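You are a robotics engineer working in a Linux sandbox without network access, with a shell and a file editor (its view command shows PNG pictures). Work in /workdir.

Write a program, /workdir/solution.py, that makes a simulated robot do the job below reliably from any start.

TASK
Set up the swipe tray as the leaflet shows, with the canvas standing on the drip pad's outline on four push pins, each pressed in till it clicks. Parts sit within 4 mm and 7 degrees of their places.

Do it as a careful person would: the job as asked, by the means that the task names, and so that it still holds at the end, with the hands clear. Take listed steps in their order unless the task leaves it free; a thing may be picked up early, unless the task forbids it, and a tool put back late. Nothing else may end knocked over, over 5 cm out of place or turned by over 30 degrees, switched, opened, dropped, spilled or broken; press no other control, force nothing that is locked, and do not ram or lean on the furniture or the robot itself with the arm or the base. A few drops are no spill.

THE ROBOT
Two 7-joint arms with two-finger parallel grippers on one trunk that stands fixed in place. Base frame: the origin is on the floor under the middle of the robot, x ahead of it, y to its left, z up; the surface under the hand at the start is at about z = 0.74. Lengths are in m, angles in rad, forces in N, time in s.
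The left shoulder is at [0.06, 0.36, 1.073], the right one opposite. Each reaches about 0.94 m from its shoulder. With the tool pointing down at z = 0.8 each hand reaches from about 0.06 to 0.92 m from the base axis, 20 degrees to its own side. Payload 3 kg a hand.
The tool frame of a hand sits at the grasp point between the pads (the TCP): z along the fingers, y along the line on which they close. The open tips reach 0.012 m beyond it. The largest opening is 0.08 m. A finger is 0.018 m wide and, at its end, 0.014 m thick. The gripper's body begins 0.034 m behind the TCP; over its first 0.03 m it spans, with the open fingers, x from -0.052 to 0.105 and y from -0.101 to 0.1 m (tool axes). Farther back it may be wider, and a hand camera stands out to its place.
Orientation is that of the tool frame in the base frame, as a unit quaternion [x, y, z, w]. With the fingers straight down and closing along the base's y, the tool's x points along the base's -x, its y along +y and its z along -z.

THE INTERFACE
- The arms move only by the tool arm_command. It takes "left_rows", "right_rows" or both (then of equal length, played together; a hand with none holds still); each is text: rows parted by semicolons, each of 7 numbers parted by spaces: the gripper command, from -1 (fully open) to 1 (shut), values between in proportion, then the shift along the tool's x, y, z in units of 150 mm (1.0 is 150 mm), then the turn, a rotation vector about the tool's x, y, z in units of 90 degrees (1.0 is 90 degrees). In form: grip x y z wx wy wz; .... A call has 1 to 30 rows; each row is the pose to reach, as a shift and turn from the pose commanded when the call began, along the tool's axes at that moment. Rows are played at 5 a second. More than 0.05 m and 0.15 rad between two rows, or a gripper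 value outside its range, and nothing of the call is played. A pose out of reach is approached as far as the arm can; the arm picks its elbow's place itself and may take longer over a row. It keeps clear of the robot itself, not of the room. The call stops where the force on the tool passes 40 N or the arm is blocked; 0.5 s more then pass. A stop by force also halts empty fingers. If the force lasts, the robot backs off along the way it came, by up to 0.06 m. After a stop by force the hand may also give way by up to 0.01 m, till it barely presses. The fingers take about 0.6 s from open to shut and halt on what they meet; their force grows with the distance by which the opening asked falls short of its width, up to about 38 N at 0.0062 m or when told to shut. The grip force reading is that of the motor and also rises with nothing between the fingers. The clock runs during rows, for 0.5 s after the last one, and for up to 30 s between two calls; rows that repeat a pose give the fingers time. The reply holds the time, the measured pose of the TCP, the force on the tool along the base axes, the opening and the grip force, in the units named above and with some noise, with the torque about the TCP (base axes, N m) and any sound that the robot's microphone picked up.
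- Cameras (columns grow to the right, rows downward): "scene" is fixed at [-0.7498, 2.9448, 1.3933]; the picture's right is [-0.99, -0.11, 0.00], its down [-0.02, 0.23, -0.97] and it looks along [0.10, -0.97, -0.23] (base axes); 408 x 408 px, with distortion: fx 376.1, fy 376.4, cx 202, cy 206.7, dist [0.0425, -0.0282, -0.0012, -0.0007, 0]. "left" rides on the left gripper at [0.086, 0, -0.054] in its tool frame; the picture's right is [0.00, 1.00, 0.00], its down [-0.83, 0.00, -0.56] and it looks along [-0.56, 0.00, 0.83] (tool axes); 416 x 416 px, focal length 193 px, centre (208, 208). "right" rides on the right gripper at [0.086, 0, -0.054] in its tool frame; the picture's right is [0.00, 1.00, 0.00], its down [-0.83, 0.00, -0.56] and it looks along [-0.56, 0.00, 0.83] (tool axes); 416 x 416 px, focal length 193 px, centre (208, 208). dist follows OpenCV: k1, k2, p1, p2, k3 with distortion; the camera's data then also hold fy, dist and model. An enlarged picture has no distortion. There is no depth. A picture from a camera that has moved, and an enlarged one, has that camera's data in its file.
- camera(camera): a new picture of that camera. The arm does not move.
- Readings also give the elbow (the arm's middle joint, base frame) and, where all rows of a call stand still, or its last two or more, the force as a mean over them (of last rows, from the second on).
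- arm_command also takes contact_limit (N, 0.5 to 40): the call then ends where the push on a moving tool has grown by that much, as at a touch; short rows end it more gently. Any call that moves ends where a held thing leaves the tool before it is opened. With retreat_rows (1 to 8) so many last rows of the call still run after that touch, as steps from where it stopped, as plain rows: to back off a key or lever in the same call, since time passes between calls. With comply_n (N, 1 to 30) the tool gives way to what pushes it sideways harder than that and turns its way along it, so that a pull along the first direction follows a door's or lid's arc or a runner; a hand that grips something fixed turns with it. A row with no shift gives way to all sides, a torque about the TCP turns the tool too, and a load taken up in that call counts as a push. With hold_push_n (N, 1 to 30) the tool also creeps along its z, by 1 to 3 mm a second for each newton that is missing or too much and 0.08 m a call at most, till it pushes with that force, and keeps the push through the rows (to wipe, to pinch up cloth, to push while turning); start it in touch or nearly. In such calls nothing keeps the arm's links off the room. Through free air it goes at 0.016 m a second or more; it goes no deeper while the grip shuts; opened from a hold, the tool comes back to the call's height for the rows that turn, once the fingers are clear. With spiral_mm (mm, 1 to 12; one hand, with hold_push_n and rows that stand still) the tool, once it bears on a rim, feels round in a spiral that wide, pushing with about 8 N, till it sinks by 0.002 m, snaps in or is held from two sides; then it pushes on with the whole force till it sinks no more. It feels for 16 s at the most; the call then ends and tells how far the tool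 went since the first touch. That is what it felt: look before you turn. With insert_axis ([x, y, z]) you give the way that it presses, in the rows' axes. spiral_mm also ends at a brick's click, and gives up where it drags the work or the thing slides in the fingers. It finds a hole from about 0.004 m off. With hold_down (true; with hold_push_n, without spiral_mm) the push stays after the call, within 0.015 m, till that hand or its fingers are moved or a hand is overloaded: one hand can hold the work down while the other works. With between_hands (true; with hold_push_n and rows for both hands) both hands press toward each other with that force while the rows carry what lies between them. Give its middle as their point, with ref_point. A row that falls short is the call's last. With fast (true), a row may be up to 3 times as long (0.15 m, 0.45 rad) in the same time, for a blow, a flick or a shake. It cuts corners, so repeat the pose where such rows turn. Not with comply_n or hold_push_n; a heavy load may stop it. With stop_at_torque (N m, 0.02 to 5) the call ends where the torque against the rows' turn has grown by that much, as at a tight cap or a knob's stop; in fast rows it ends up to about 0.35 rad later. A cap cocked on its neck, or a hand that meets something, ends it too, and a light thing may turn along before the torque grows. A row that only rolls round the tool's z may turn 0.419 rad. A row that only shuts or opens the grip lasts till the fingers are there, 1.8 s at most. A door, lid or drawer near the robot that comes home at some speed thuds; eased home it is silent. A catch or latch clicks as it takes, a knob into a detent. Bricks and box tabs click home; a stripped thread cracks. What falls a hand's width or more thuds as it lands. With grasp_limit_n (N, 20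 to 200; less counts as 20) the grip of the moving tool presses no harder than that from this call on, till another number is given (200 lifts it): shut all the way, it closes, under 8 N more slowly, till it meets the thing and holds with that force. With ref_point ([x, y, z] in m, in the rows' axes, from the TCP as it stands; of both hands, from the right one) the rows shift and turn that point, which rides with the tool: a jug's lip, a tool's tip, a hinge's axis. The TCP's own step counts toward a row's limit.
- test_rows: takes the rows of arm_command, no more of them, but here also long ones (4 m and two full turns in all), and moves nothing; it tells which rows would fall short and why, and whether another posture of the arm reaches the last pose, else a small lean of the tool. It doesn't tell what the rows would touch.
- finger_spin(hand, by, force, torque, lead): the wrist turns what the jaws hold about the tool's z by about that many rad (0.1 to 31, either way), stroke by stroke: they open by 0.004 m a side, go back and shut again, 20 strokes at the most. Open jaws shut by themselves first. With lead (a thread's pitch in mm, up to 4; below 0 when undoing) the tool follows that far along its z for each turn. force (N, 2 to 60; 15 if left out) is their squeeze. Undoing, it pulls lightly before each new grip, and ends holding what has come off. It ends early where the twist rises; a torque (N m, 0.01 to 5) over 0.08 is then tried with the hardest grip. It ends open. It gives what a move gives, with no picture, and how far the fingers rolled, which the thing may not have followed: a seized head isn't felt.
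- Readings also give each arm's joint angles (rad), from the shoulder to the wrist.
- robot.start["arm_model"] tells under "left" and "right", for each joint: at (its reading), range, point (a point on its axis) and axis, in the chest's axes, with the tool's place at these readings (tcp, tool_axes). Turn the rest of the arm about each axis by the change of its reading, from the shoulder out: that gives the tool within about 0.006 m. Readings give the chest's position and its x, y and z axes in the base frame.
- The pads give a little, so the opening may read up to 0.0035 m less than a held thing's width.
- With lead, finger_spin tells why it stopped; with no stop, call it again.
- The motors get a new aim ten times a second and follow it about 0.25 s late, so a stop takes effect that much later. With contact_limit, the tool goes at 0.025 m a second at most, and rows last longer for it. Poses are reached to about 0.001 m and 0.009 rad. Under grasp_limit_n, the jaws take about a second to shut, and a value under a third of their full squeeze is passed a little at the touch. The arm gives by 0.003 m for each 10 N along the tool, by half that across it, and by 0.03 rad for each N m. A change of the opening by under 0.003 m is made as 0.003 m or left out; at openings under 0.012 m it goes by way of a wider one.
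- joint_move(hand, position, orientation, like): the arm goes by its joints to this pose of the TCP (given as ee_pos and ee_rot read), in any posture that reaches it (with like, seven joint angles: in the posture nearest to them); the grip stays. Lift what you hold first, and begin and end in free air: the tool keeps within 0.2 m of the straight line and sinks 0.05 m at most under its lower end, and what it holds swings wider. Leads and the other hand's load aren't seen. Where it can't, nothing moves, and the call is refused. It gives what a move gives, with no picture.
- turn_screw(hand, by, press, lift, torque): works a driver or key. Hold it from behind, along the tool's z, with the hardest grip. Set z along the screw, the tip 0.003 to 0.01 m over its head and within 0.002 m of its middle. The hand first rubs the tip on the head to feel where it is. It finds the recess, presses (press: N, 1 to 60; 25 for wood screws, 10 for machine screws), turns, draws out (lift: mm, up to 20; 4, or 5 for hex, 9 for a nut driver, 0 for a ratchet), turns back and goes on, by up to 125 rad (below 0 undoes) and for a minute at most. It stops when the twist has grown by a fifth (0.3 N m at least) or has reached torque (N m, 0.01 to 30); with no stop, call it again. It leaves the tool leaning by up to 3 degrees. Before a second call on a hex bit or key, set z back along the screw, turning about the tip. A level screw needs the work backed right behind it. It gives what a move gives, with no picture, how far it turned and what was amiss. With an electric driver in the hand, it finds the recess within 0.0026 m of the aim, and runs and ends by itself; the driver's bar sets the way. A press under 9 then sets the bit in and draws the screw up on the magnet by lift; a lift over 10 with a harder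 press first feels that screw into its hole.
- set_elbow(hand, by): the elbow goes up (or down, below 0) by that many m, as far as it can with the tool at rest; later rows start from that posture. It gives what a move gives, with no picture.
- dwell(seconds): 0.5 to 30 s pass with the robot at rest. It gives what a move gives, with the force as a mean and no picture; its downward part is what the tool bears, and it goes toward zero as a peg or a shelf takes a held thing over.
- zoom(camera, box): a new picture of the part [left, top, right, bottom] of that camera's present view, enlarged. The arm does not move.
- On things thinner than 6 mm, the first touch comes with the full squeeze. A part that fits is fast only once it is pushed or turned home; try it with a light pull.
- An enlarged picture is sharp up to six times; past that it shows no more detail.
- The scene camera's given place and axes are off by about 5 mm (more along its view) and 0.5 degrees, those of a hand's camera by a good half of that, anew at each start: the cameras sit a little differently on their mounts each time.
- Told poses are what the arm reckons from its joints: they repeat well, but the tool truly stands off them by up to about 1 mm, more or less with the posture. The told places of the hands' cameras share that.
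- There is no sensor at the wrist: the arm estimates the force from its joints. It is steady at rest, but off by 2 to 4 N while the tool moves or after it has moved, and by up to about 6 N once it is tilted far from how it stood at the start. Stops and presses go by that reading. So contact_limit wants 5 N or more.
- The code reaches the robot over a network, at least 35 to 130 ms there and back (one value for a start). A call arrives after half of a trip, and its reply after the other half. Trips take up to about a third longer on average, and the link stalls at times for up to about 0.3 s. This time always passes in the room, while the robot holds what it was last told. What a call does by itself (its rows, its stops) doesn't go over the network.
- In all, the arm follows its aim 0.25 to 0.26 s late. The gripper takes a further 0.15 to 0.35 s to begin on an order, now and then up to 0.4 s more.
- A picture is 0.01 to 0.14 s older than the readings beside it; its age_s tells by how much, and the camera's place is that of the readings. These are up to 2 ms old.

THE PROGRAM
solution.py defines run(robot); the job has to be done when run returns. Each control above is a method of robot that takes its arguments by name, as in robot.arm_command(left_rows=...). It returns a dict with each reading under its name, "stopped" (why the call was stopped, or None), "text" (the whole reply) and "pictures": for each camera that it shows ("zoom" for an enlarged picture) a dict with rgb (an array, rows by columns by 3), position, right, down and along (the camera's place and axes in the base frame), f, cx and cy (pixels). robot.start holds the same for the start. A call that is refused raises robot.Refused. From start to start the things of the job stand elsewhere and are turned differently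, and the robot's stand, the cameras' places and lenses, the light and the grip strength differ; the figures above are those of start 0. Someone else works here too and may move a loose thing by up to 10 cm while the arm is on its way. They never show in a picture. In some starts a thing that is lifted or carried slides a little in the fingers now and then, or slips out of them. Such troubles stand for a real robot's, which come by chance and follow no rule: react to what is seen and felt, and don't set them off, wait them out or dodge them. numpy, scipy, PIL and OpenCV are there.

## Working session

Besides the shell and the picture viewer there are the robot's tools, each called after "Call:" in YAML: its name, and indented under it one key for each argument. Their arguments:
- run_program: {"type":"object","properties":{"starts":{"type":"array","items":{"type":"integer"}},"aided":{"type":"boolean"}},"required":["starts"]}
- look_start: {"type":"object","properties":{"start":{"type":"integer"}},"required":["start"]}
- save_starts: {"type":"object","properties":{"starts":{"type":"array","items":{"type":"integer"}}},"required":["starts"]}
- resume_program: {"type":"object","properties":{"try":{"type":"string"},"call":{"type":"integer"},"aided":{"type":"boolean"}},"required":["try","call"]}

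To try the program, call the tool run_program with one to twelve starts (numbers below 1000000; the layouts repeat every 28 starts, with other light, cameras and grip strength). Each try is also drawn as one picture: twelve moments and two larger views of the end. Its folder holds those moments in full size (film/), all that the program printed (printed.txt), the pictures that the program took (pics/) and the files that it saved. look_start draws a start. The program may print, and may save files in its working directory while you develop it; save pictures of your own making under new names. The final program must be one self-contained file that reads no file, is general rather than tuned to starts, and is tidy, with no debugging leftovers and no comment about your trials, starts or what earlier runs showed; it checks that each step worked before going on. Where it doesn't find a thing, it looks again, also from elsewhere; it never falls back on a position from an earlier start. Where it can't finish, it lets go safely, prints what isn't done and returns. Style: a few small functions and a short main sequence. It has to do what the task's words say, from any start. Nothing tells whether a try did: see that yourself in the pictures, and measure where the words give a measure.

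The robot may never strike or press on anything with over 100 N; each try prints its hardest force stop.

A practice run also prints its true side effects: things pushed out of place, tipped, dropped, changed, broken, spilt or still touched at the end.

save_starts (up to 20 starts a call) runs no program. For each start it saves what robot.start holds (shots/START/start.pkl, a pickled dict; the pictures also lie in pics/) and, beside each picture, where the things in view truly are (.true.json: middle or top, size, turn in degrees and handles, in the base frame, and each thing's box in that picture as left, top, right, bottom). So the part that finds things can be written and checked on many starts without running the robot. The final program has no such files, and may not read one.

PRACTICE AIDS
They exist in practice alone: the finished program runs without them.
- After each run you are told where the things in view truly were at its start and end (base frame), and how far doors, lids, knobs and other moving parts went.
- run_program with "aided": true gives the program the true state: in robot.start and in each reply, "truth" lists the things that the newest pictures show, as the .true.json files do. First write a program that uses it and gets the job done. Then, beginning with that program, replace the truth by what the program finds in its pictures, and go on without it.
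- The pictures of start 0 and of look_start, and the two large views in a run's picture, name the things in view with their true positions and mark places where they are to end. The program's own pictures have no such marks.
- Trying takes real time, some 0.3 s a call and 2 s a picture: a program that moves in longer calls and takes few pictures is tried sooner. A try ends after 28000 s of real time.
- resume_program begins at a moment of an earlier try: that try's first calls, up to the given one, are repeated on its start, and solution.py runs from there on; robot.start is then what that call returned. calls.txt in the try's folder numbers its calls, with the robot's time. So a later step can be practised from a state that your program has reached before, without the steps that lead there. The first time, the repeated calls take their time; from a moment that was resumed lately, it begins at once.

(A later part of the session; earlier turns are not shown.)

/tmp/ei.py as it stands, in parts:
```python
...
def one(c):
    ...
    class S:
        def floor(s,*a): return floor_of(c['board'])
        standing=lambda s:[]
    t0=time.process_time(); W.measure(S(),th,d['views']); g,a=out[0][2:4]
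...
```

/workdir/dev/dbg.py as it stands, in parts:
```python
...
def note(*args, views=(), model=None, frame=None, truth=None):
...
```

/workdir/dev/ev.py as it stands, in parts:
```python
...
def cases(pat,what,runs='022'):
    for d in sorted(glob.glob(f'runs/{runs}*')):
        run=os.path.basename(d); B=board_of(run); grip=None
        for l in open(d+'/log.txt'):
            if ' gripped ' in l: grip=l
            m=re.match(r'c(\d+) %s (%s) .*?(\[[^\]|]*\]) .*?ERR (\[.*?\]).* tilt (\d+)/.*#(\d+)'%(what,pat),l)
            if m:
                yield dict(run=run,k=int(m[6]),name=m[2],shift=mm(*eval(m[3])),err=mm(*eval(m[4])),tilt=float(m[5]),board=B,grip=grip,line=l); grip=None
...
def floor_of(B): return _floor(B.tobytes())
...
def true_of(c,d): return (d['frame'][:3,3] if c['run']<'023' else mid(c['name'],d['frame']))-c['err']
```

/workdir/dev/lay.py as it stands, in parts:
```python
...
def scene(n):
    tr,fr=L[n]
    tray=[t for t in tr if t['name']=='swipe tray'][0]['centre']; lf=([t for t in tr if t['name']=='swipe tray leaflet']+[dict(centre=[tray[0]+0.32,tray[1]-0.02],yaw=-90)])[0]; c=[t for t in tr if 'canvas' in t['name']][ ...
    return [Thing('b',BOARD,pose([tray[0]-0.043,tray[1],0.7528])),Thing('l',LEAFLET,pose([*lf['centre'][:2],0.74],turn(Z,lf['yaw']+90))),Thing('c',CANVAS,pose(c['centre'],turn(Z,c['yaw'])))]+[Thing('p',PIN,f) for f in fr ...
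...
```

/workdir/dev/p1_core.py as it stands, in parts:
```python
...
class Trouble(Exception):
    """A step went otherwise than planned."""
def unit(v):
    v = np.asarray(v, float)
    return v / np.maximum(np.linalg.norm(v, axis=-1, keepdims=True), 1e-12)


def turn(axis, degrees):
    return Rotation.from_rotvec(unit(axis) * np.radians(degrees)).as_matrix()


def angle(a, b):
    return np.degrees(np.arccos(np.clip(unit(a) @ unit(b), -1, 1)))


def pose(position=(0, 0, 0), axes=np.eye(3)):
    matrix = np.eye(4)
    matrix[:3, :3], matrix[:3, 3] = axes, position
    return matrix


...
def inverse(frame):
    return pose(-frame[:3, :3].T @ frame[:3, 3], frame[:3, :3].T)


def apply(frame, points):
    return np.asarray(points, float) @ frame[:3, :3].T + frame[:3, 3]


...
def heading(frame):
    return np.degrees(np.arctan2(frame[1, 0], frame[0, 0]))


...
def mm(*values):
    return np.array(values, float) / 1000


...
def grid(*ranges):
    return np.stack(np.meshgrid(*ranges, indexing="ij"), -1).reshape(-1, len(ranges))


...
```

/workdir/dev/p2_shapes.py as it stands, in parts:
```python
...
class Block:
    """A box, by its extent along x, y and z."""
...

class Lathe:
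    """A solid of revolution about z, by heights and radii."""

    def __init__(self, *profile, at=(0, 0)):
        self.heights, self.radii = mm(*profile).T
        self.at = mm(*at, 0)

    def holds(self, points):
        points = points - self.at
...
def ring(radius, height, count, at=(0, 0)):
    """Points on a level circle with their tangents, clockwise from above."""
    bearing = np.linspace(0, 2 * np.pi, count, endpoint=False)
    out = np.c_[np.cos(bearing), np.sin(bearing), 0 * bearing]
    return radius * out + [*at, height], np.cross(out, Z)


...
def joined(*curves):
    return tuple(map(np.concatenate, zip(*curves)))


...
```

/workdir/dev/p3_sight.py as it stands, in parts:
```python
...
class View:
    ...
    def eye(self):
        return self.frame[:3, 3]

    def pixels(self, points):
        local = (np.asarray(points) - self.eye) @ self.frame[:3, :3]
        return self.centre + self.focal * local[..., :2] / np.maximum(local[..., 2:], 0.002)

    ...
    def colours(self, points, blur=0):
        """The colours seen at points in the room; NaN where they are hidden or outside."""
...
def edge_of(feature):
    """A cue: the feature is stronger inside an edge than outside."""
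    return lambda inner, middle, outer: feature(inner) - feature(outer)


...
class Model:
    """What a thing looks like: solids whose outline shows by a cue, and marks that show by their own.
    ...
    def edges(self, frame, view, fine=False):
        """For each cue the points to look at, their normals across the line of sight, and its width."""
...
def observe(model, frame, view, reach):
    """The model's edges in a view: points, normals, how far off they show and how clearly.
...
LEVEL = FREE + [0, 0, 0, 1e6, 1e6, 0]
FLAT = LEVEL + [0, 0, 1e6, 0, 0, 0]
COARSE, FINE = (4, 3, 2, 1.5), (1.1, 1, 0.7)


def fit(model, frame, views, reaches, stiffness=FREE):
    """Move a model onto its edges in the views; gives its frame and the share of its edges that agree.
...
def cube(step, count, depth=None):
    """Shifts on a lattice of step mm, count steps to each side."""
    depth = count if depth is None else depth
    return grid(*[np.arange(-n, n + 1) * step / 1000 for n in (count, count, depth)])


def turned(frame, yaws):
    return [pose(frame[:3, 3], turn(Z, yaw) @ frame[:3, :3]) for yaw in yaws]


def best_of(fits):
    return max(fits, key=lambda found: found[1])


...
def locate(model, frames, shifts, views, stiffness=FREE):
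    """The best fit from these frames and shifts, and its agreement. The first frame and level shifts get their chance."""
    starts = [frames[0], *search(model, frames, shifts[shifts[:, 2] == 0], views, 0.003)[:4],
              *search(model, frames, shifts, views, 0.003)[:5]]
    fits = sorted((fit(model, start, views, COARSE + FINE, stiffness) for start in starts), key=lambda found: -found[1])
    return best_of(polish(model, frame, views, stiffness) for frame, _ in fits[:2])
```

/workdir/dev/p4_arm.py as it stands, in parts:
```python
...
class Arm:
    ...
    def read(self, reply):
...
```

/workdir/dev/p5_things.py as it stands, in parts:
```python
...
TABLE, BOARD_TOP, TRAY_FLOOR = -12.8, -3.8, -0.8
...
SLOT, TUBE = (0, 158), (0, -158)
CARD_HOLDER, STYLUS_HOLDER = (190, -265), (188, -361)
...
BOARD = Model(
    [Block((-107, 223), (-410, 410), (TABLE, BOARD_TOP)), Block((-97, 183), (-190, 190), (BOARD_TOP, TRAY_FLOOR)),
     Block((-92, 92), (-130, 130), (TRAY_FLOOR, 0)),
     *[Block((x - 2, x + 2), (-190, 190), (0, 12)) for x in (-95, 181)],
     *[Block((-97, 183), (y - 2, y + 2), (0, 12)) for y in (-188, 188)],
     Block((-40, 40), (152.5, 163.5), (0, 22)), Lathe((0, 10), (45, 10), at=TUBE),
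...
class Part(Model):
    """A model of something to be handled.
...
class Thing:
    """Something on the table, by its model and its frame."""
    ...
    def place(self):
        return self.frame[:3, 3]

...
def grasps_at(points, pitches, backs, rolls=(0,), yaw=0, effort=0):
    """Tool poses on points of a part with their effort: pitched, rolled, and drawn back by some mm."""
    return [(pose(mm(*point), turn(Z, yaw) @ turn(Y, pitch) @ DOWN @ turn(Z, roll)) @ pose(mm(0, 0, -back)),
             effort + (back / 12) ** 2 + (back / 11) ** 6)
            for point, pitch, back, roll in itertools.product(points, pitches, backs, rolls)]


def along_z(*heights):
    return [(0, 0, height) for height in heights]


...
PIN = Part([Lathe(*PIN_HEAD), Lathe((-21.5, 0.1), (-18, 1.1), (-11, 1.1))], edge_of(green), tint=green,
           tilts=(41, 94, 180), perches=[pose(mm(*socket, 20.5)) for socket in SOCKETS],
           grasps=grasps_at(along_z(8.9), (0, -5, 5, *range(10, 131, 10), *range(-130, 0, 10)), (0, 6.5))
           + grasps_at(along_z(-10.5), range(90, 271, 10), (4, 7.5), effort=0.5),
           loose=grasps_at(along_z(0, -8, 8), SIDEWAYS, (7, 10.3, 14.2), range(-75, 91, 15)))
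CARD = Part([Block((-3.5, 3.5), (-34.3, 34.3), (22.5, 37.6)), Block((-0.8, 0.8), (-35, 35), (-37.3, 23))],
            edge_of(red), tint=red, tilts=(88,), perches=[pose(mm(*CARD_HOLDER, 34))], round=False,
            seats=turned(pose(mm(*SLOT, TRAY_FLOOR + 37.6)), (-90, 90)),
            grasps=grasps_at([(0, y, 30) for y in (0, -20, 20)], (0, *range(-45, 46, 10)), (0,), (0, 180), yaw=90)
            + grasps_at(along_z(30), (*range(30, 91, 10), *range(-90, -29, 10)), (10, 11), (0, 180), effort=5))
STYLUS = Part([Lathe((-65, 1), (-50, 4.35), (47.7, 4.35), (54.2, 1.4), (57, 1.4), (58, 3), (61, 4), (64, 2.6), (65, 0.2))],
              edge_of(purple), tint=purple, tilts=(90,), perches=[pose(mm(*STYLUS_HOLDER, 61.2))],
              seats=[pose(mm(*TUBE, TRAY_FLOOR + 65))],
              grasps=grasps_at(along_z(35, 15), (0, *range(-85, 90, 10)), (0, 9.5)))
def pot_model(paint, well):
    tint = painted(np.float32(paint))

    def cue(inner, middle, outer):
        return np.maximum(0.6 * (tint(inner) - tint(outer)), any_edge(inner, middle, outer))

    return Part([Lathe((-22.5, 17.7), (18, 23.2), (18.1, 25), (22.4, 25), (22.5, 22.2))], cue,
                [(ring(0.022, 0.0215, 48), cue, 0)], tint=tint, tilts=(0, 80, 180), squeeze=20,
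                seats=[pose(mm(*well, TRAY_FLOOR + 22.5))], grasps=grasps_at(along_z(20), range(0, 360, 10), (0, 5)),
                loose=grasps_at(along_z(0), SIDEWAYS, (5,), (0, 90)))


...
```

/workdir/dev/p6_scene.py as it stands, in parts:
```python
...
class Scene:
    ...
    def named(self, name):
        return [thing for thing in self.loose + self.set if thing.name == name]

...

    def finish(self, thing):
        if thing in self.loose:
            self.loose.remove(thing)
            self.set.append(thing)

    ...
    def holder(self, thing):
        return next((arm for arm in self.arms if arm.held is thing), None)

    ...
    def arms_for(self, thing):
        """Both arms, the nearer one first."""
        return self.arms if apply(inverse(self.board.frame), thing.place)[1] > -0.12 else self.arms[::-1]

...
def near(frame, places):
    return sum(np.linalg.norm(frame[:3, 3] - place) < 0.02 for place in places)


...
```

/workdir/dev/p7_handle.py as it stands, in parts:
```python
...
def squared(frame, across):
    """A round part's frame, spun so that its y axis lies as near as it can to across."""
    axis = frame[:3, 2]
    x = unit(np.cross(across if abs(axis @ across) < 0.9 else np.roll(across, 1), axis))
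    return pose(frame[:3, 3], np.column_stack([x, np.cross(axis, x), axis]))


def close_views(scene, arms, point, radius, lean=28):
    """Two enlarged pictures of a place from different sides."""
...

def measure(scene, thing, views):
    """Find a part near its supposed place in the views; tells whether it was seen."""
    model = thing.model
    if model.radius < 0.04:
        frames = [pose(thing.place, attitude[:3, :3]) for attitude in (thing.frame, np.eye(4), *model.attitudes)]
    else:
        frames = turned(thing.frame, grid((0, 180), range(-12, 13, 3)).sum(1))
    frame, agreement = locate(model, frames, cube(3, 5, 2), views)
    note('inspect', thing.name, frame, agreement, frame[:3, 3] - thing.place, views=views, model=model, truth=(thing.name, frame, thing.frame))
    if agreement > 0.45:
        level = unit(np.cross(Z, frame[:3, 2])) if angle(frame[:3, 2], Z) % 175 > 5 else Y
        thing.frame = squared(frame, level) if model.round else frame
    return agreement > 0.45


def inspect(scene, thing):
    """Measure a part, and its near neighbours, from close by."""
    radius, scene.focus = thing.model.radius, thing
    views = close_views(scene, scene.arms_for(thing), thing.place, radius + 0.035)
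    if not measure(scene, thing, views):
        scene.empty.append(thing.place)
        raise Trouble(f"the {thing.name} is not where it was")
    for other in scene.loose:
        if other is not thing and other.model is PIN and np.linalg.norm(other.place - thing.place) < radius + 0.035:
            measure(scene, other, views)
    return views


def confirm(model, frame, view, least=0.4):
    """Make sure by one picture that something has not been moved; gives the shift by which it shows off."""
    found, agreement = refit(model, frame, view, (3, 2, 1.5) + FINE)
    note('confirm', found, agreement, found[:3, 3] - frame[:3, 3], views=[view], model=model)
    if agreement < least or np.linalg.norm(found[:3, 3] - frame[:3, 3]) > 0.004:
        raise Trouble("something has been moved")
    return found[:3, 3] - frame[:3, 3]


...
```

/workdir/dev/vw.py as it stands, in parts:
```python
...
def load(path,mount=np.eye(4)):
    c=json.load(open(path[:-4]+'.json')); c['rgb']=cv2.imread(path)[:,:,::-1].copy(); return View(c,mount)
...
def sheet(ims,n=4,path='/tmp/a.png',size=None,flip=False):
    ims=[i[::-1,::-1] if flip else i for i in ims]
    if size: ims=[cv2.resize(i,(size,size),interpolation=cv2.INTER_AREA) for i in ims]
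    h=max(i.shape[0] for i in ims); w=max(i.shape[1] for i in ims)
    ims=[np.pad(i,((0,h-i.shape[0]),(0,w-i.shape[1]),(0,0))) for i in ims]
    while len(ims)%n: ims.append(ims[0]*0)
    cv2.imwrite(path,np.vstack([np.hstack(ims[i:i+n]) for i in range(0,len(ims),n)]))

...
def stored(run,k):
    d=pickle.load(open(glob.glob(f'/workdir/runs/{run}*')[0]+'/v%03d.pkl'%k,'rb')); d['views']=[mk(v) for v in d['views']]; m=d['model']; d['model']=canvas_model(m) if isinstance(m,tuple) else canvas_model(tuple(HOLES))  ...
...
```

View /tmp/a.png

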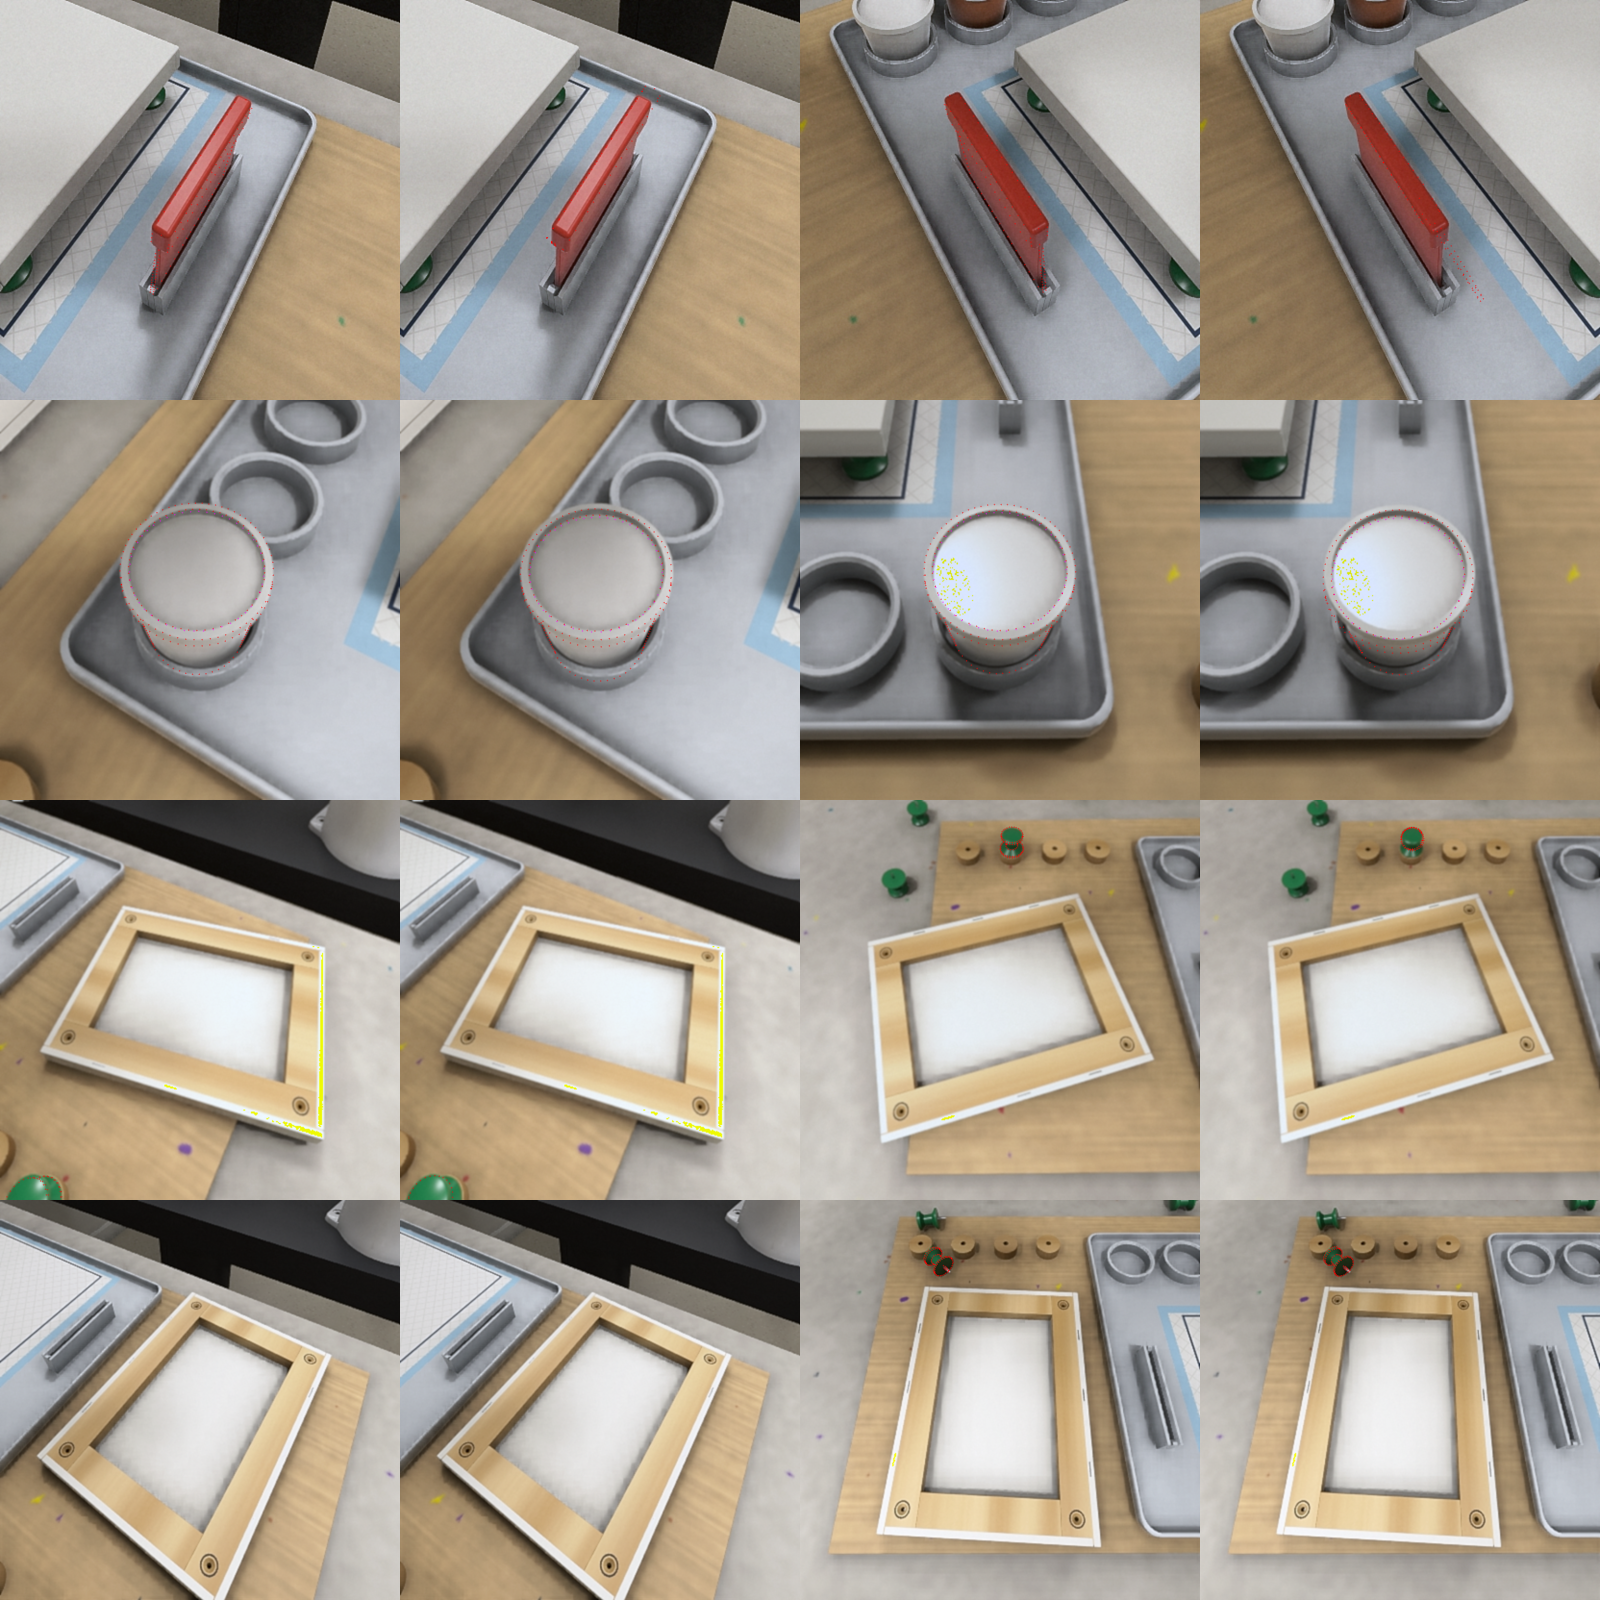

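```bash
cd /workdir && cat > /tmp/e1.py <<'E'
from dev.ed import *
# ---- p3
rep('p3_sight.py','FLAT = LEVEL + [0, 0, 1e6, 0, 0, 0]\n','FLAT = LEVEL + [0, 0, 1e6, 0, 0, 0]\nSTIFF = np.repeat([8, 0.006], 3)\n')
# ---- p7 measure
sub('p7_handle.py','def measure(scene','def confirm(','''def measure(scene, thing, views):
    """Find a part near its supposed place in the views; tells whether it was seen. A seat near by is the likelier place."""
    model = thing.model
    if model.radius < 0.04:
        frames = [pose(thing.place, attitude[:3, :3]) for attitude in (thing.frame, np.eye(4), *model.attitudes)]
    else:
        frames = turned(thing.frame, grid((0, 180), range(-12, 13, 3)).sum(1))
    homes = [scene.board.frame @ home for home in (*model.perches, *model.seats)]
    fits = [fit(model, home, views, COARSE[2:] + FINE, STIFF) for home in homes if near(home, [thing.place])]
    frame, agreement = best_of([locate(model, frames, cube(3, 5, 2), views),
                                *[(home, agreement + 0.1) for home, agreement in fits]])
    note('inspect', thing.name, frame, agreement, frame[:3, 3] - thing.place, views=views, model=model, truth=(thing.name, frame, thing.frame))
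    if agreement < 0.45 or (model is PIN and near(frame, scene.feet())):
        return False
    level = unit(np.cross(Z, frame[:3, 2])) if angle(frame[:3, 2], Z) % 175 > 5 else Y
    thing.frame = squared(frame, level) if model.round else frame
    return True


def inspect(scene, thing):
    """Measure a part, and the pins close to it, from near by."""
    radius, scene.focus = thing.model.radius, thing
    views = close_views(scene, scene.arms_for(thing), thing.place, radius + 0.035)
    for view in views:
        view.screen = scene.floor([other for other in scene.set if other is not thing])
    if not measure(scene, thing, views):
        scene.empty.append(thing.place)
        raise Trouble(f"the {thing.name} is not where it was")
    for other in scene.named("pin"):
        shown = not np.isnan([view.colours(other.place + cube(12, 1)) for view in views]).any()
        if shown and other is not thing and not scene.holder(other):
            measure(scene, other, views)
    return views


''')
rep('p6_scene.py','''    def finish(self, thing):''','''    def feet(self):
        """The places of the pins that sit in the canvas."""
        return [apply(canvas.frame, mm(*hole, 20)) for canvas in self.named("canvas") for hole in self.pinned]

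    def finish(self, thing):''')
s=open('/tmp/ei.py').read().replace("        standing=lambda s:[]","        standing=feet=lambda s:[]\n        board=W.Thing('b',BOARD,c['board'])")
open('/tmp/ei.py','w').write(s)
E
python3 - < /tmp/e1.py; python3 /tmp/ei.py 'card|stylus|\w+ pot' | tail -20; echo; python3 /tmp/ei.py '\w+ pot' 022 '
for m in POTS.values(): m.marks=()' | tail
```

```text
start0 #105 yellow pot t80 | old 0.48 1.9 -1.4 | new 0.48 0.6 +0.7  2.2s
start0 #114 card t4 | old 0.51 2.3 +2.8 | new 0.58 13.1 +20.3  1.3s
start1 #114 navy pot t0 | old 0.31 8.7 +84.8 | new 0.58 1.1 +0.1  2.0s
start1 #117 navy pot t0 | old 0.41 3.0 +4.0 | new 0.59 1.6 +0.4  1.8s
start1 #123 navy pot t0 | old 0.29 29.8 +78.2 | new 0.34 37.1 +72.8  1.7s
start1 #131 navy pot t0 | old 0.33 8.9 +171.8 | new 0.70 1.4 +0.5  1.8s
start4 #112 card t1 | old 0.51 2.1 +1.0 | new 0.57 1.4 -0.8  1.1s
43 median [0.71 1.22 0.3  0.7  1.09 0.3  1.63]

start0 #105 yellow pot t80 | old 0.48 1.9 -1.4 | new 0.56 0.7 +0.5  1.6s
start1 #114 navy pot t0 | old 0.31 8.7 +84.8 | new 0.67 1.2 +0.3  1.6s
start1 #117 navy pot t0 | old 0.41 3.0 +4.0 | new 0.71 1.7 +0.2  1.6s
start1 #123 navy pot t0 | old 0.29 29.8 +78.2 | new 0.32 37.6 +74.2  1.3s
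start1 #131 navy pot t0 | old 0.33 8.9 +171.8 | new 0.78 1.4 +0.2  1.5s
36 median [0.72 1.16 0.27 0.78 0.96 0.24 1.51]
```

```bash
cd /workdir && python3 - <<'E'
from dev.ev import *
from dev.ed import *
ims=[]
for c in cases('card','inspect'):
    d=stored(c['run'],c['k']); f=d['frame']
    f2,a=fit(CARD,f,d['views'],COARSE[2:]+FINE)
    print(c['run'],c['k'],a,c['err'])
    for v in d['views']:
        im=cv2.resize(bgr(v),None,fx=3,fy=3,interpolation=cv2.INTER_CUBIC)
        p,n,o,w=observe(CARD,f2,v,0.0007)
        g=w*np.exp(-(o/0.00035)**2)
        for u,gg in zip((v.pixels(p)+.5)*3-.5,g): cv2.circle(im,tuple(np.round(u).astype(int).tolist()),2,(0,255,0) if gg>0.5 else (255,0,255),-1)
        cc=np.clip((v.pixels(f[:3,3])*3).astype(int),400,1248-400); ims.append(im[cc[1]-400:cc[1]+400,cc[0]-400:cc[0]+400][::-1,::-1])
sheet(ims[:6],3,size=600)
E
```

```text
022_start0 110 0.6310139876563025 [ 0.0007  0.0008 -0.0008]
022_start0 114 0.5049930680686052 [ 0.     -0.0023 -0.0004]
022_start0 121 0.3746364496936261 [ 0.0052 -0.0064 -0.0431]
022_start0 127 0.19911313601646413 [ 0.0085  0.0242 -0.0234]
022_start0 134 0.30003007705959966 [ 0.0267  0.0419 -0.0284]
022_start4 108 0.6293303664499206 [ 0.      0.0002 -0.0014]
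022_start4 112 0.5089301871629499 [ 0.0011 -0.      0.0018]
022_start4 116 0.5050998636286356 [0.0009 0.     0.0017]
```

View /tmp/a.png

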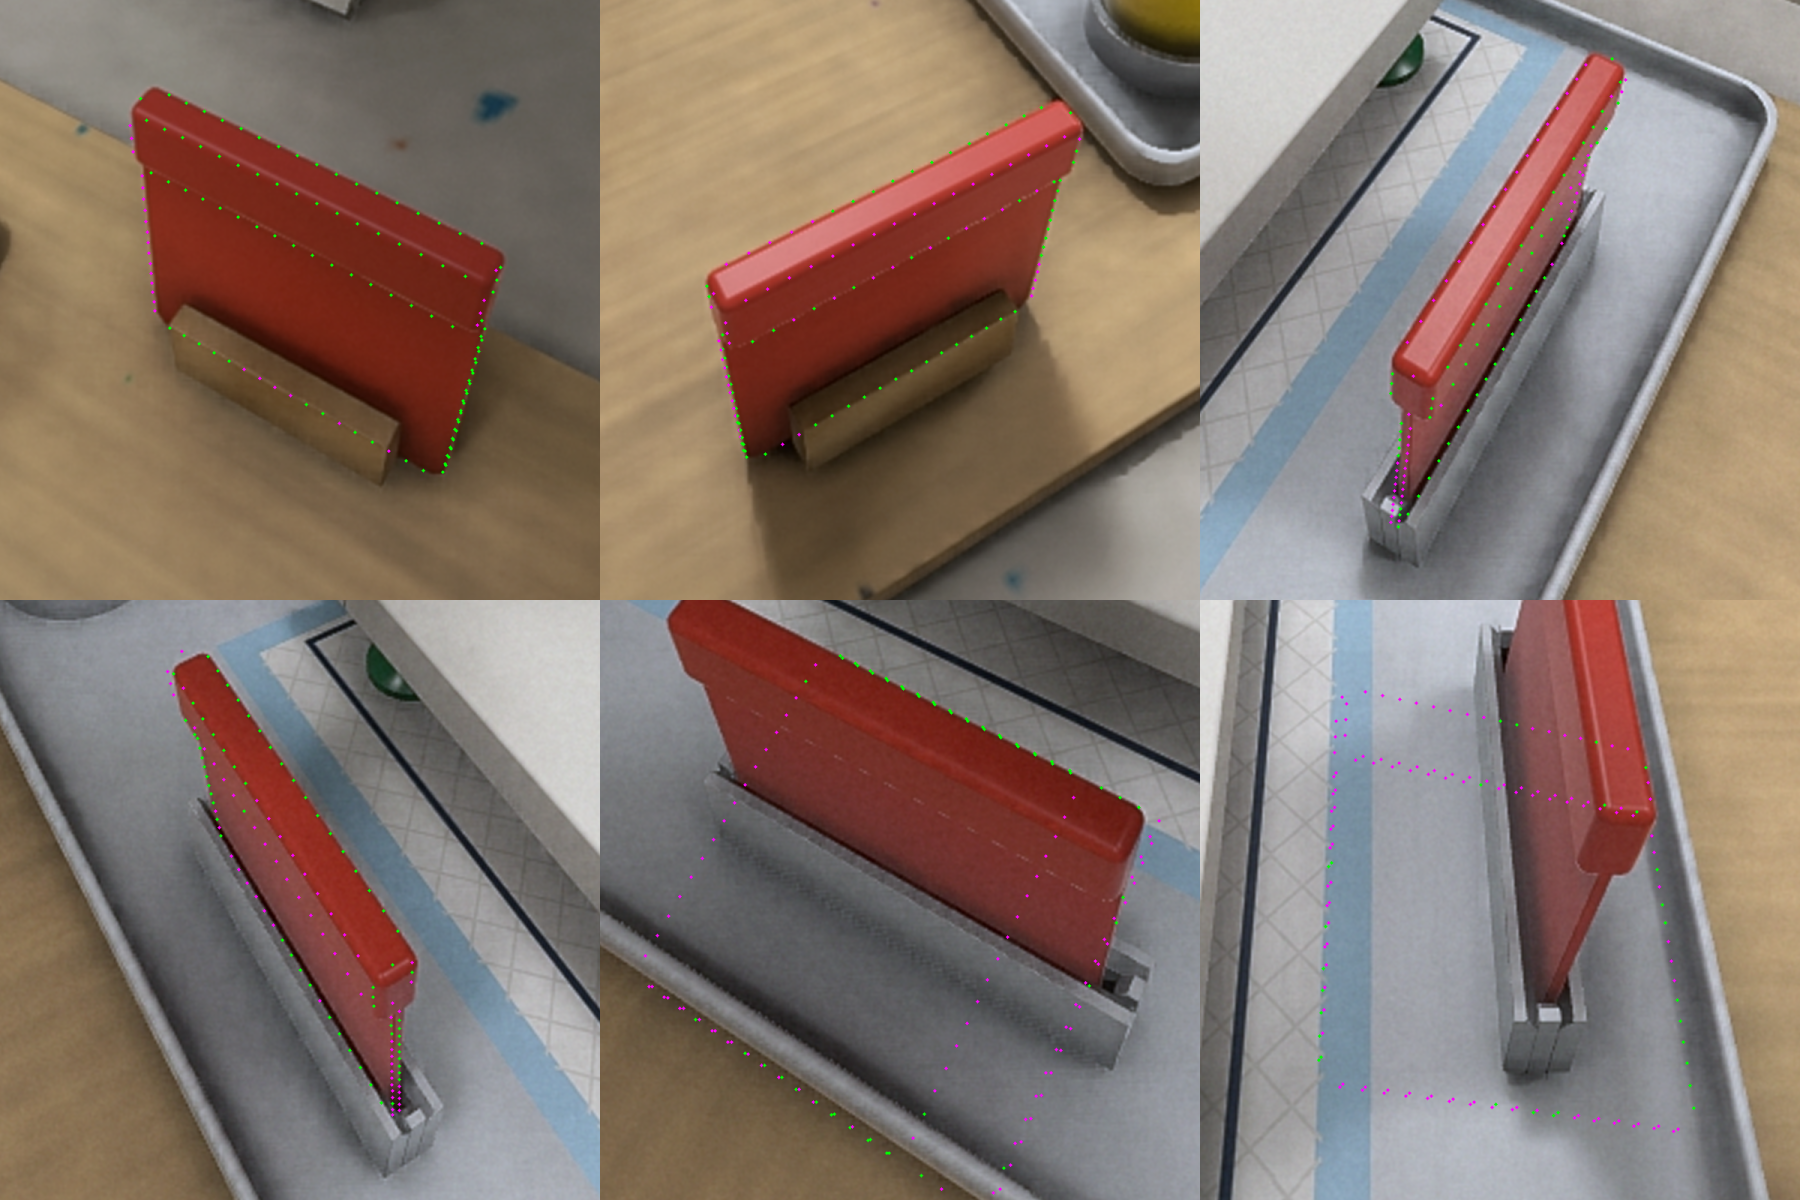

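```bash
cd /workdir && python3 - <<'E'
from dev.ed import *
rep('p2_shapes.py','class Lathe:','''class Rounded(Block):
    """A box swollen by a radius, which rounds its edges."""

    def __init__(self, *spans, radius):
        super().__init__(*spans)
        self.radius = radius / 1000

    def holds(self, points, slack=0):
        return np.linalg.norm(points - np.clip(points, self.low, self.high), axis=-1) < self.radius - slack

    def surface(self, step):
        points = super().surface(step)
        return points + self.radius * unit((points >= self.high) * 1.0 - (points <= self.low))

    def curves(self, eye):
        points, tangents = super().curves(eye)
        out = self.radius * unit(np.cross(tangents, points - eye))
        points, tangents = joined((points + out, tangents), (points - out, tangents))
        outside = ~self.holds(points, 1e-6)
        return points[outside], tangents[outside]


class Lathe:''')
rep('p5_things.py','''cue,
                [(ring(0.022, 0.0215, 48), cue, 0)], tint=tint,''','''cue,
                tint=tint,''')
E
python3 - <<'E'
from dev.ev import *
print([t for t in json.load(open('shots/0/pics/000_scene.true.json' if os.path.exists('shots/0/pics/000_scene.true.json') else glob.glob('shots/0/**/*.true.json',recursive=True)[0])) if 'card' in str(t)][:2])
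C=[c for c in cases('card','inspect') if np.linalg.norm(c['err'])<0.004]
D=[stored(c['run'],c['k']) for c in C]
for c,d in zip(C,D):
    for v in d['views']: v.screen=floor_of(c['board'])
def model(p):
    bx,by,z0,z1,r,tx,ty=p
    return Model([Rounded((-bx+r,bx-r),(-by+r,by-r),(z0+r,z1-r),radius=r),Block((-tx,tx),(-ty,ty),(-37.5,z0+1))],edge_of(red))
def ev(p,verbose=False):
    m=model(p); out=[]
    for c,d in zip(C,D):
        f0=pose(true_of(c,d),turn(Z,round(heading(d['frame'])/90)*90))
        f,a=fit(m,f0,d['views'],COARSE+FINE); out.append(a)
        if verbose: print(c['k'],round(a,2),(f[:3,3]-true_of(c,d))*1000,angle(f[:3,2],Z),c['tilt'])
    return np.mean(out)
p=np.array([4,35,22,38,2,0.8,35.]); best=ev(p,True)
for it in range(3):
    for i in range(7):
        for s in (-1,1):
            while True:
                q=p.copy(); q[i]+=s*0.25; a=ev(q)
                if a>best+0.002: p,best=q,a
                else: break
    print(p,best)
ev(p,True)
E
```

```text
[]
110 0.66 [ 0.6835  0.905  -1.4458] 3.3086654477191777 4.0
114 0.51 [-0.55   -1.0016 -1.6434] 3.6643815193227653 4.0
108 0.71 [ 0.0124  0.3897 -1.9852] 2.7940240228397397 3.0
112 0.59 [ 0.5307  0.0932 -2.0098] 0.9341955267244577 1.0
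116 0.63 [ 0.7274 -0.1245 -2.4675] 1.4624979792060164 1.0
[ 4.   34.75 21.5  38.    2.    0.55 35.  ] 0.6603298155533018
[ 4.   34.5  21.75 38.    2.    0.55 35.  ] 0.6717655674244851
[ 4.   34.5  21.75 38.    2.    0.55 35.  ] 0.6717655674244851
110 0.78 [ 0.5945  1.0314 -1.4291] 3.445101377438917 4.0
114 0.56 [ 0.2423 -1.2769 -1.1492] 3.6671803336049074 4.0
108 0.75 [ 0.0632  0.4753 -1.7971] 2.7028064728241215 3.0
112 0.6 [ 0.64    0.2433 -1.7019] 0.6622828998538687 1.0
116 0.66 [ 1.1047  0.0491 -1.9509] 1.33859814524981 1.0
```

```bash
cd /workdir && python3 - <<'E'
from dev.ev import *
L=pickle.load(open('dev/layouts.pkl','rb'))
for t in L[0][0]:
    if any(k in t['name'] for k in ('card','stylus','tray','pin','white','canvas')): print(t)
for c in cases('card','inspect'):
    d=stored(c['run'],c['k']); print(c['k'],apply(inverse(c['board']),true_of(c,d))*1000, c['board'][2,3])
for c in cases('stylus|white pot','inspect'):
    d=stored(c['run'],c['k']); print(c['name'],c['k'],apply(inverse(c['board']),true_of(c,d))*1000, c['err']*1000,c['tilt'],d['args'][3])
E
```

```text
{'name': 'small blank canvas', 'centre': [0.49, 0.27, 0.757], 'size': [0.203, 0.152, 0.017], 'yaw': 0.0, 'tilt': 0, 'foot_top_z': [0.749, 0.766], 'box': [59, 203, 94, 210]}
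{'name': 'white paint pot', 'centre': [0.516, -0.283, 0.771], 'size': [0.05, 0.05, 0.045], 'yaw': 25.0, 'tilt': 0, 'foot_top_z': [0.749, 0.794]}
{'name': 'swipe card', 'centre': [0.667, -0.3, 0.787], 'size': [0.008, 0.07, 0.076], 'yaw': 0.0, 'tilt': 3, 'foot_top_z': [0.749, 0.825], 'box': [83, 184, 87, 193]}
{'name': 'dotting stylus', 'centre': [0.665, -0.396, 0.814], 'size': [0.009, 0.009, 0.13], 'yaw': -90.0, 'tilt': 1, 'foot_top_z': [0.749, 0.879]}
{'name': 'giant push pin', 'centre': [0.512, 0.399, 0.752], 'size': [0.025, 0.025, 0.033], 'yaw': 14.0, 'tilt': 94, 'foot_top_z': [0.735, 0.768]}
{'name': 'giant push pin', 'centre': [0.652, 0.423, 0.752], 'size': [0.025, 0.025, 0.033], 'yaw': 70.0, 'tilt': 94, 'foot_top_z': [0.733, 0.77]}
{'name': 'giant push pin', 'centre': [0.671, 0.253, 0.761], 'size': [0.025, 0.025, 0.033], 'yaw': -122.0, 'tilt': 94, 'foot_top_z': [0.744, 0.777]}
{'name': 'giant push pin', 'centre': [0.719, 0.332, 0.756], 'size': [0.025, 0.025, 0.033], 'yaw': -25.0, 'tilt': 180, 'foot_top_z': [0.74, 0.773]}
{'name': 'swipe tray', 'centre': [0.52, -0.035, 0.773], 'size': [0.38, 0.28, 0.049], 'yaw': -90.0, 'tilt': 0, 'foot_top_z': [0.749, 0.798], 'box': [63, 190, 113, 204]}
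{'name': 'swipe tray leaflet', 'centre': [0.869, -0.048, 0.873], 'size': [0.42, 0.193, 0.265], 'yaw': -91.0, 'tilt': 0, 'foot_top_z': [0.74, 1.005], 'box': [25, 165, 72, 205]}
110 [ 189.7665 -265.5722   34.3189] 0.7527
114 [  0.8369 159.398   38.3225] 0.7527
121 [  0.8317 159.365   38.2544] 0.7527
127 [  0.781  159.3903  38.2525] 0.7527
134 [  0.7753 159.4147  38.3351] 0.7527
108 [ 189.3135 -264.8326   34.0831] 0.7529
112 [ -0.712  158.1561  38.0883] 0.7529
116 [ -0.7335 157.2357  38.0554] 0.7529
white pot 75 [  38.8043 -248.5653   18.326 ] [1.1 0.2 0.5] 0.0 0.7251
white pot 79 [142.8354 149.3871  22.2634] [-0.5 -0.7  0.4] 0.0 0.6367
white pot 99 [ -85.2995 -434.8206    8.1682] [0.3 0.6 0.3] 0.0 0.6652
white pot 103 [143.7471 149.4066  21.1968] [-0.1  0.9  0.4] 0.0 0.6746
white pot 78 [ 112.2718 -259.7801   18.1166] [ 0.6 -0.1 -0.1] 0.0 0.712
white pot 82 [143.2911 151.2133  22.138 ] [ 0.7  0.2 -0.5] 0.0 0.6269
stylus 117 [ 186.3067 -360.8442   61.0702] [ 0.5  0.4 -0.7] 1.0 0.584
stylus 121 [   1.2933 -155.7545   65.1424] [-0.4 -0.6 -1.4] 2.0 0.5324
```

```bash
cd /workdir && python3 - <<'E'
from dev.ed import *
sub('p5_things.py','CARD = Part(','            grasps=grasps_at([(0, y, 30)','''CARD = Part([Rounded((-2, 2), (-32.5, 32.5), (22.5, 34.7), radius=2), Block((-0.6, 0.6), (-35, 35), (-38, 21))],
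            edge_of(red), tint=red, tilts=(88,), perches=[pose(mm(*CARD_HOLDER, BOARD_TOP + 38))], round=False,
            seats=turned(pose(mm(*SLOT, 38)), (-90, 90)),
''')
rep('p5_things.py','seats=[pose(mm(*TUBE, TRAY_FLOOR + 65))]','seats=[pose(mm(*TUBE, 65))]')
rep('p5_things.py','[(0, y, 30) for y','[(0, y, 29) for y')
rep('p5_things.py','grasps_at(along_z(30), (*range(30, 91','grasps_at(along_z(29), (*range(30, 91')
E
python3 - <<'E'
from dev.ev import *
ims=[]
for c in cases('stylus','inspect'):
    d=stored(c['run'],c['k']); f=d['frame']
    for v in d['views']: v.screen=floor_of(c['board'])
    f2,a=fit(STYLUS,f,d['views'],COARSE[2:]+FINE)
    print(c['run'],c['k'],a,c['err'])
    for v in d['views']:
        im=cv2.resize(bgr(v),None,fx=4,fy=4,interpolation=cv2.INTER_CUBIC)
        p,n,o,w=observe(STYLUS,f2,v,0.0007)
        g=w*np.exp(-(o/0.00035)**2)
        for u,gg in zip((v.pixels(p)+.5)*4-.5,g): cv2.circle(im,tuple(np.round(u).astype(int).tolist()),2,(0,255,0) if gg>0.5 else (0,0,255),-1)
        cc=np.clip((v.pixels(f[:3,3]+0.01*Z)*4).astype(int),450,1664-450); ims.append(im[cc[1]-450:cc[1]+450,cc[0]-450:cc[0]+450][::-1,::-1])
sheet(ims[:4],2,size=700)
E
python3 /tmp/ei.py 'card|stylus' | tail
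```

```text
022_start4 117 0.6613204815326778 [ 0.0005  0.0004 -0.0007]
022_start4 121 0.5838670291411153 [-0.0004 -0.0006 -0.0014]
start0 #114 card t4 | old 0.51 2.3 +2.8 | new 0.64 18.2 +21.0  1.3s
start4 #112 card t1 | old 0.51 2.1 +1.0 | new 0.69 0.7 -0.8  1.1s
7 median [0.55 1.57 0.61 0.72 1.21 0.84 1.07]
```

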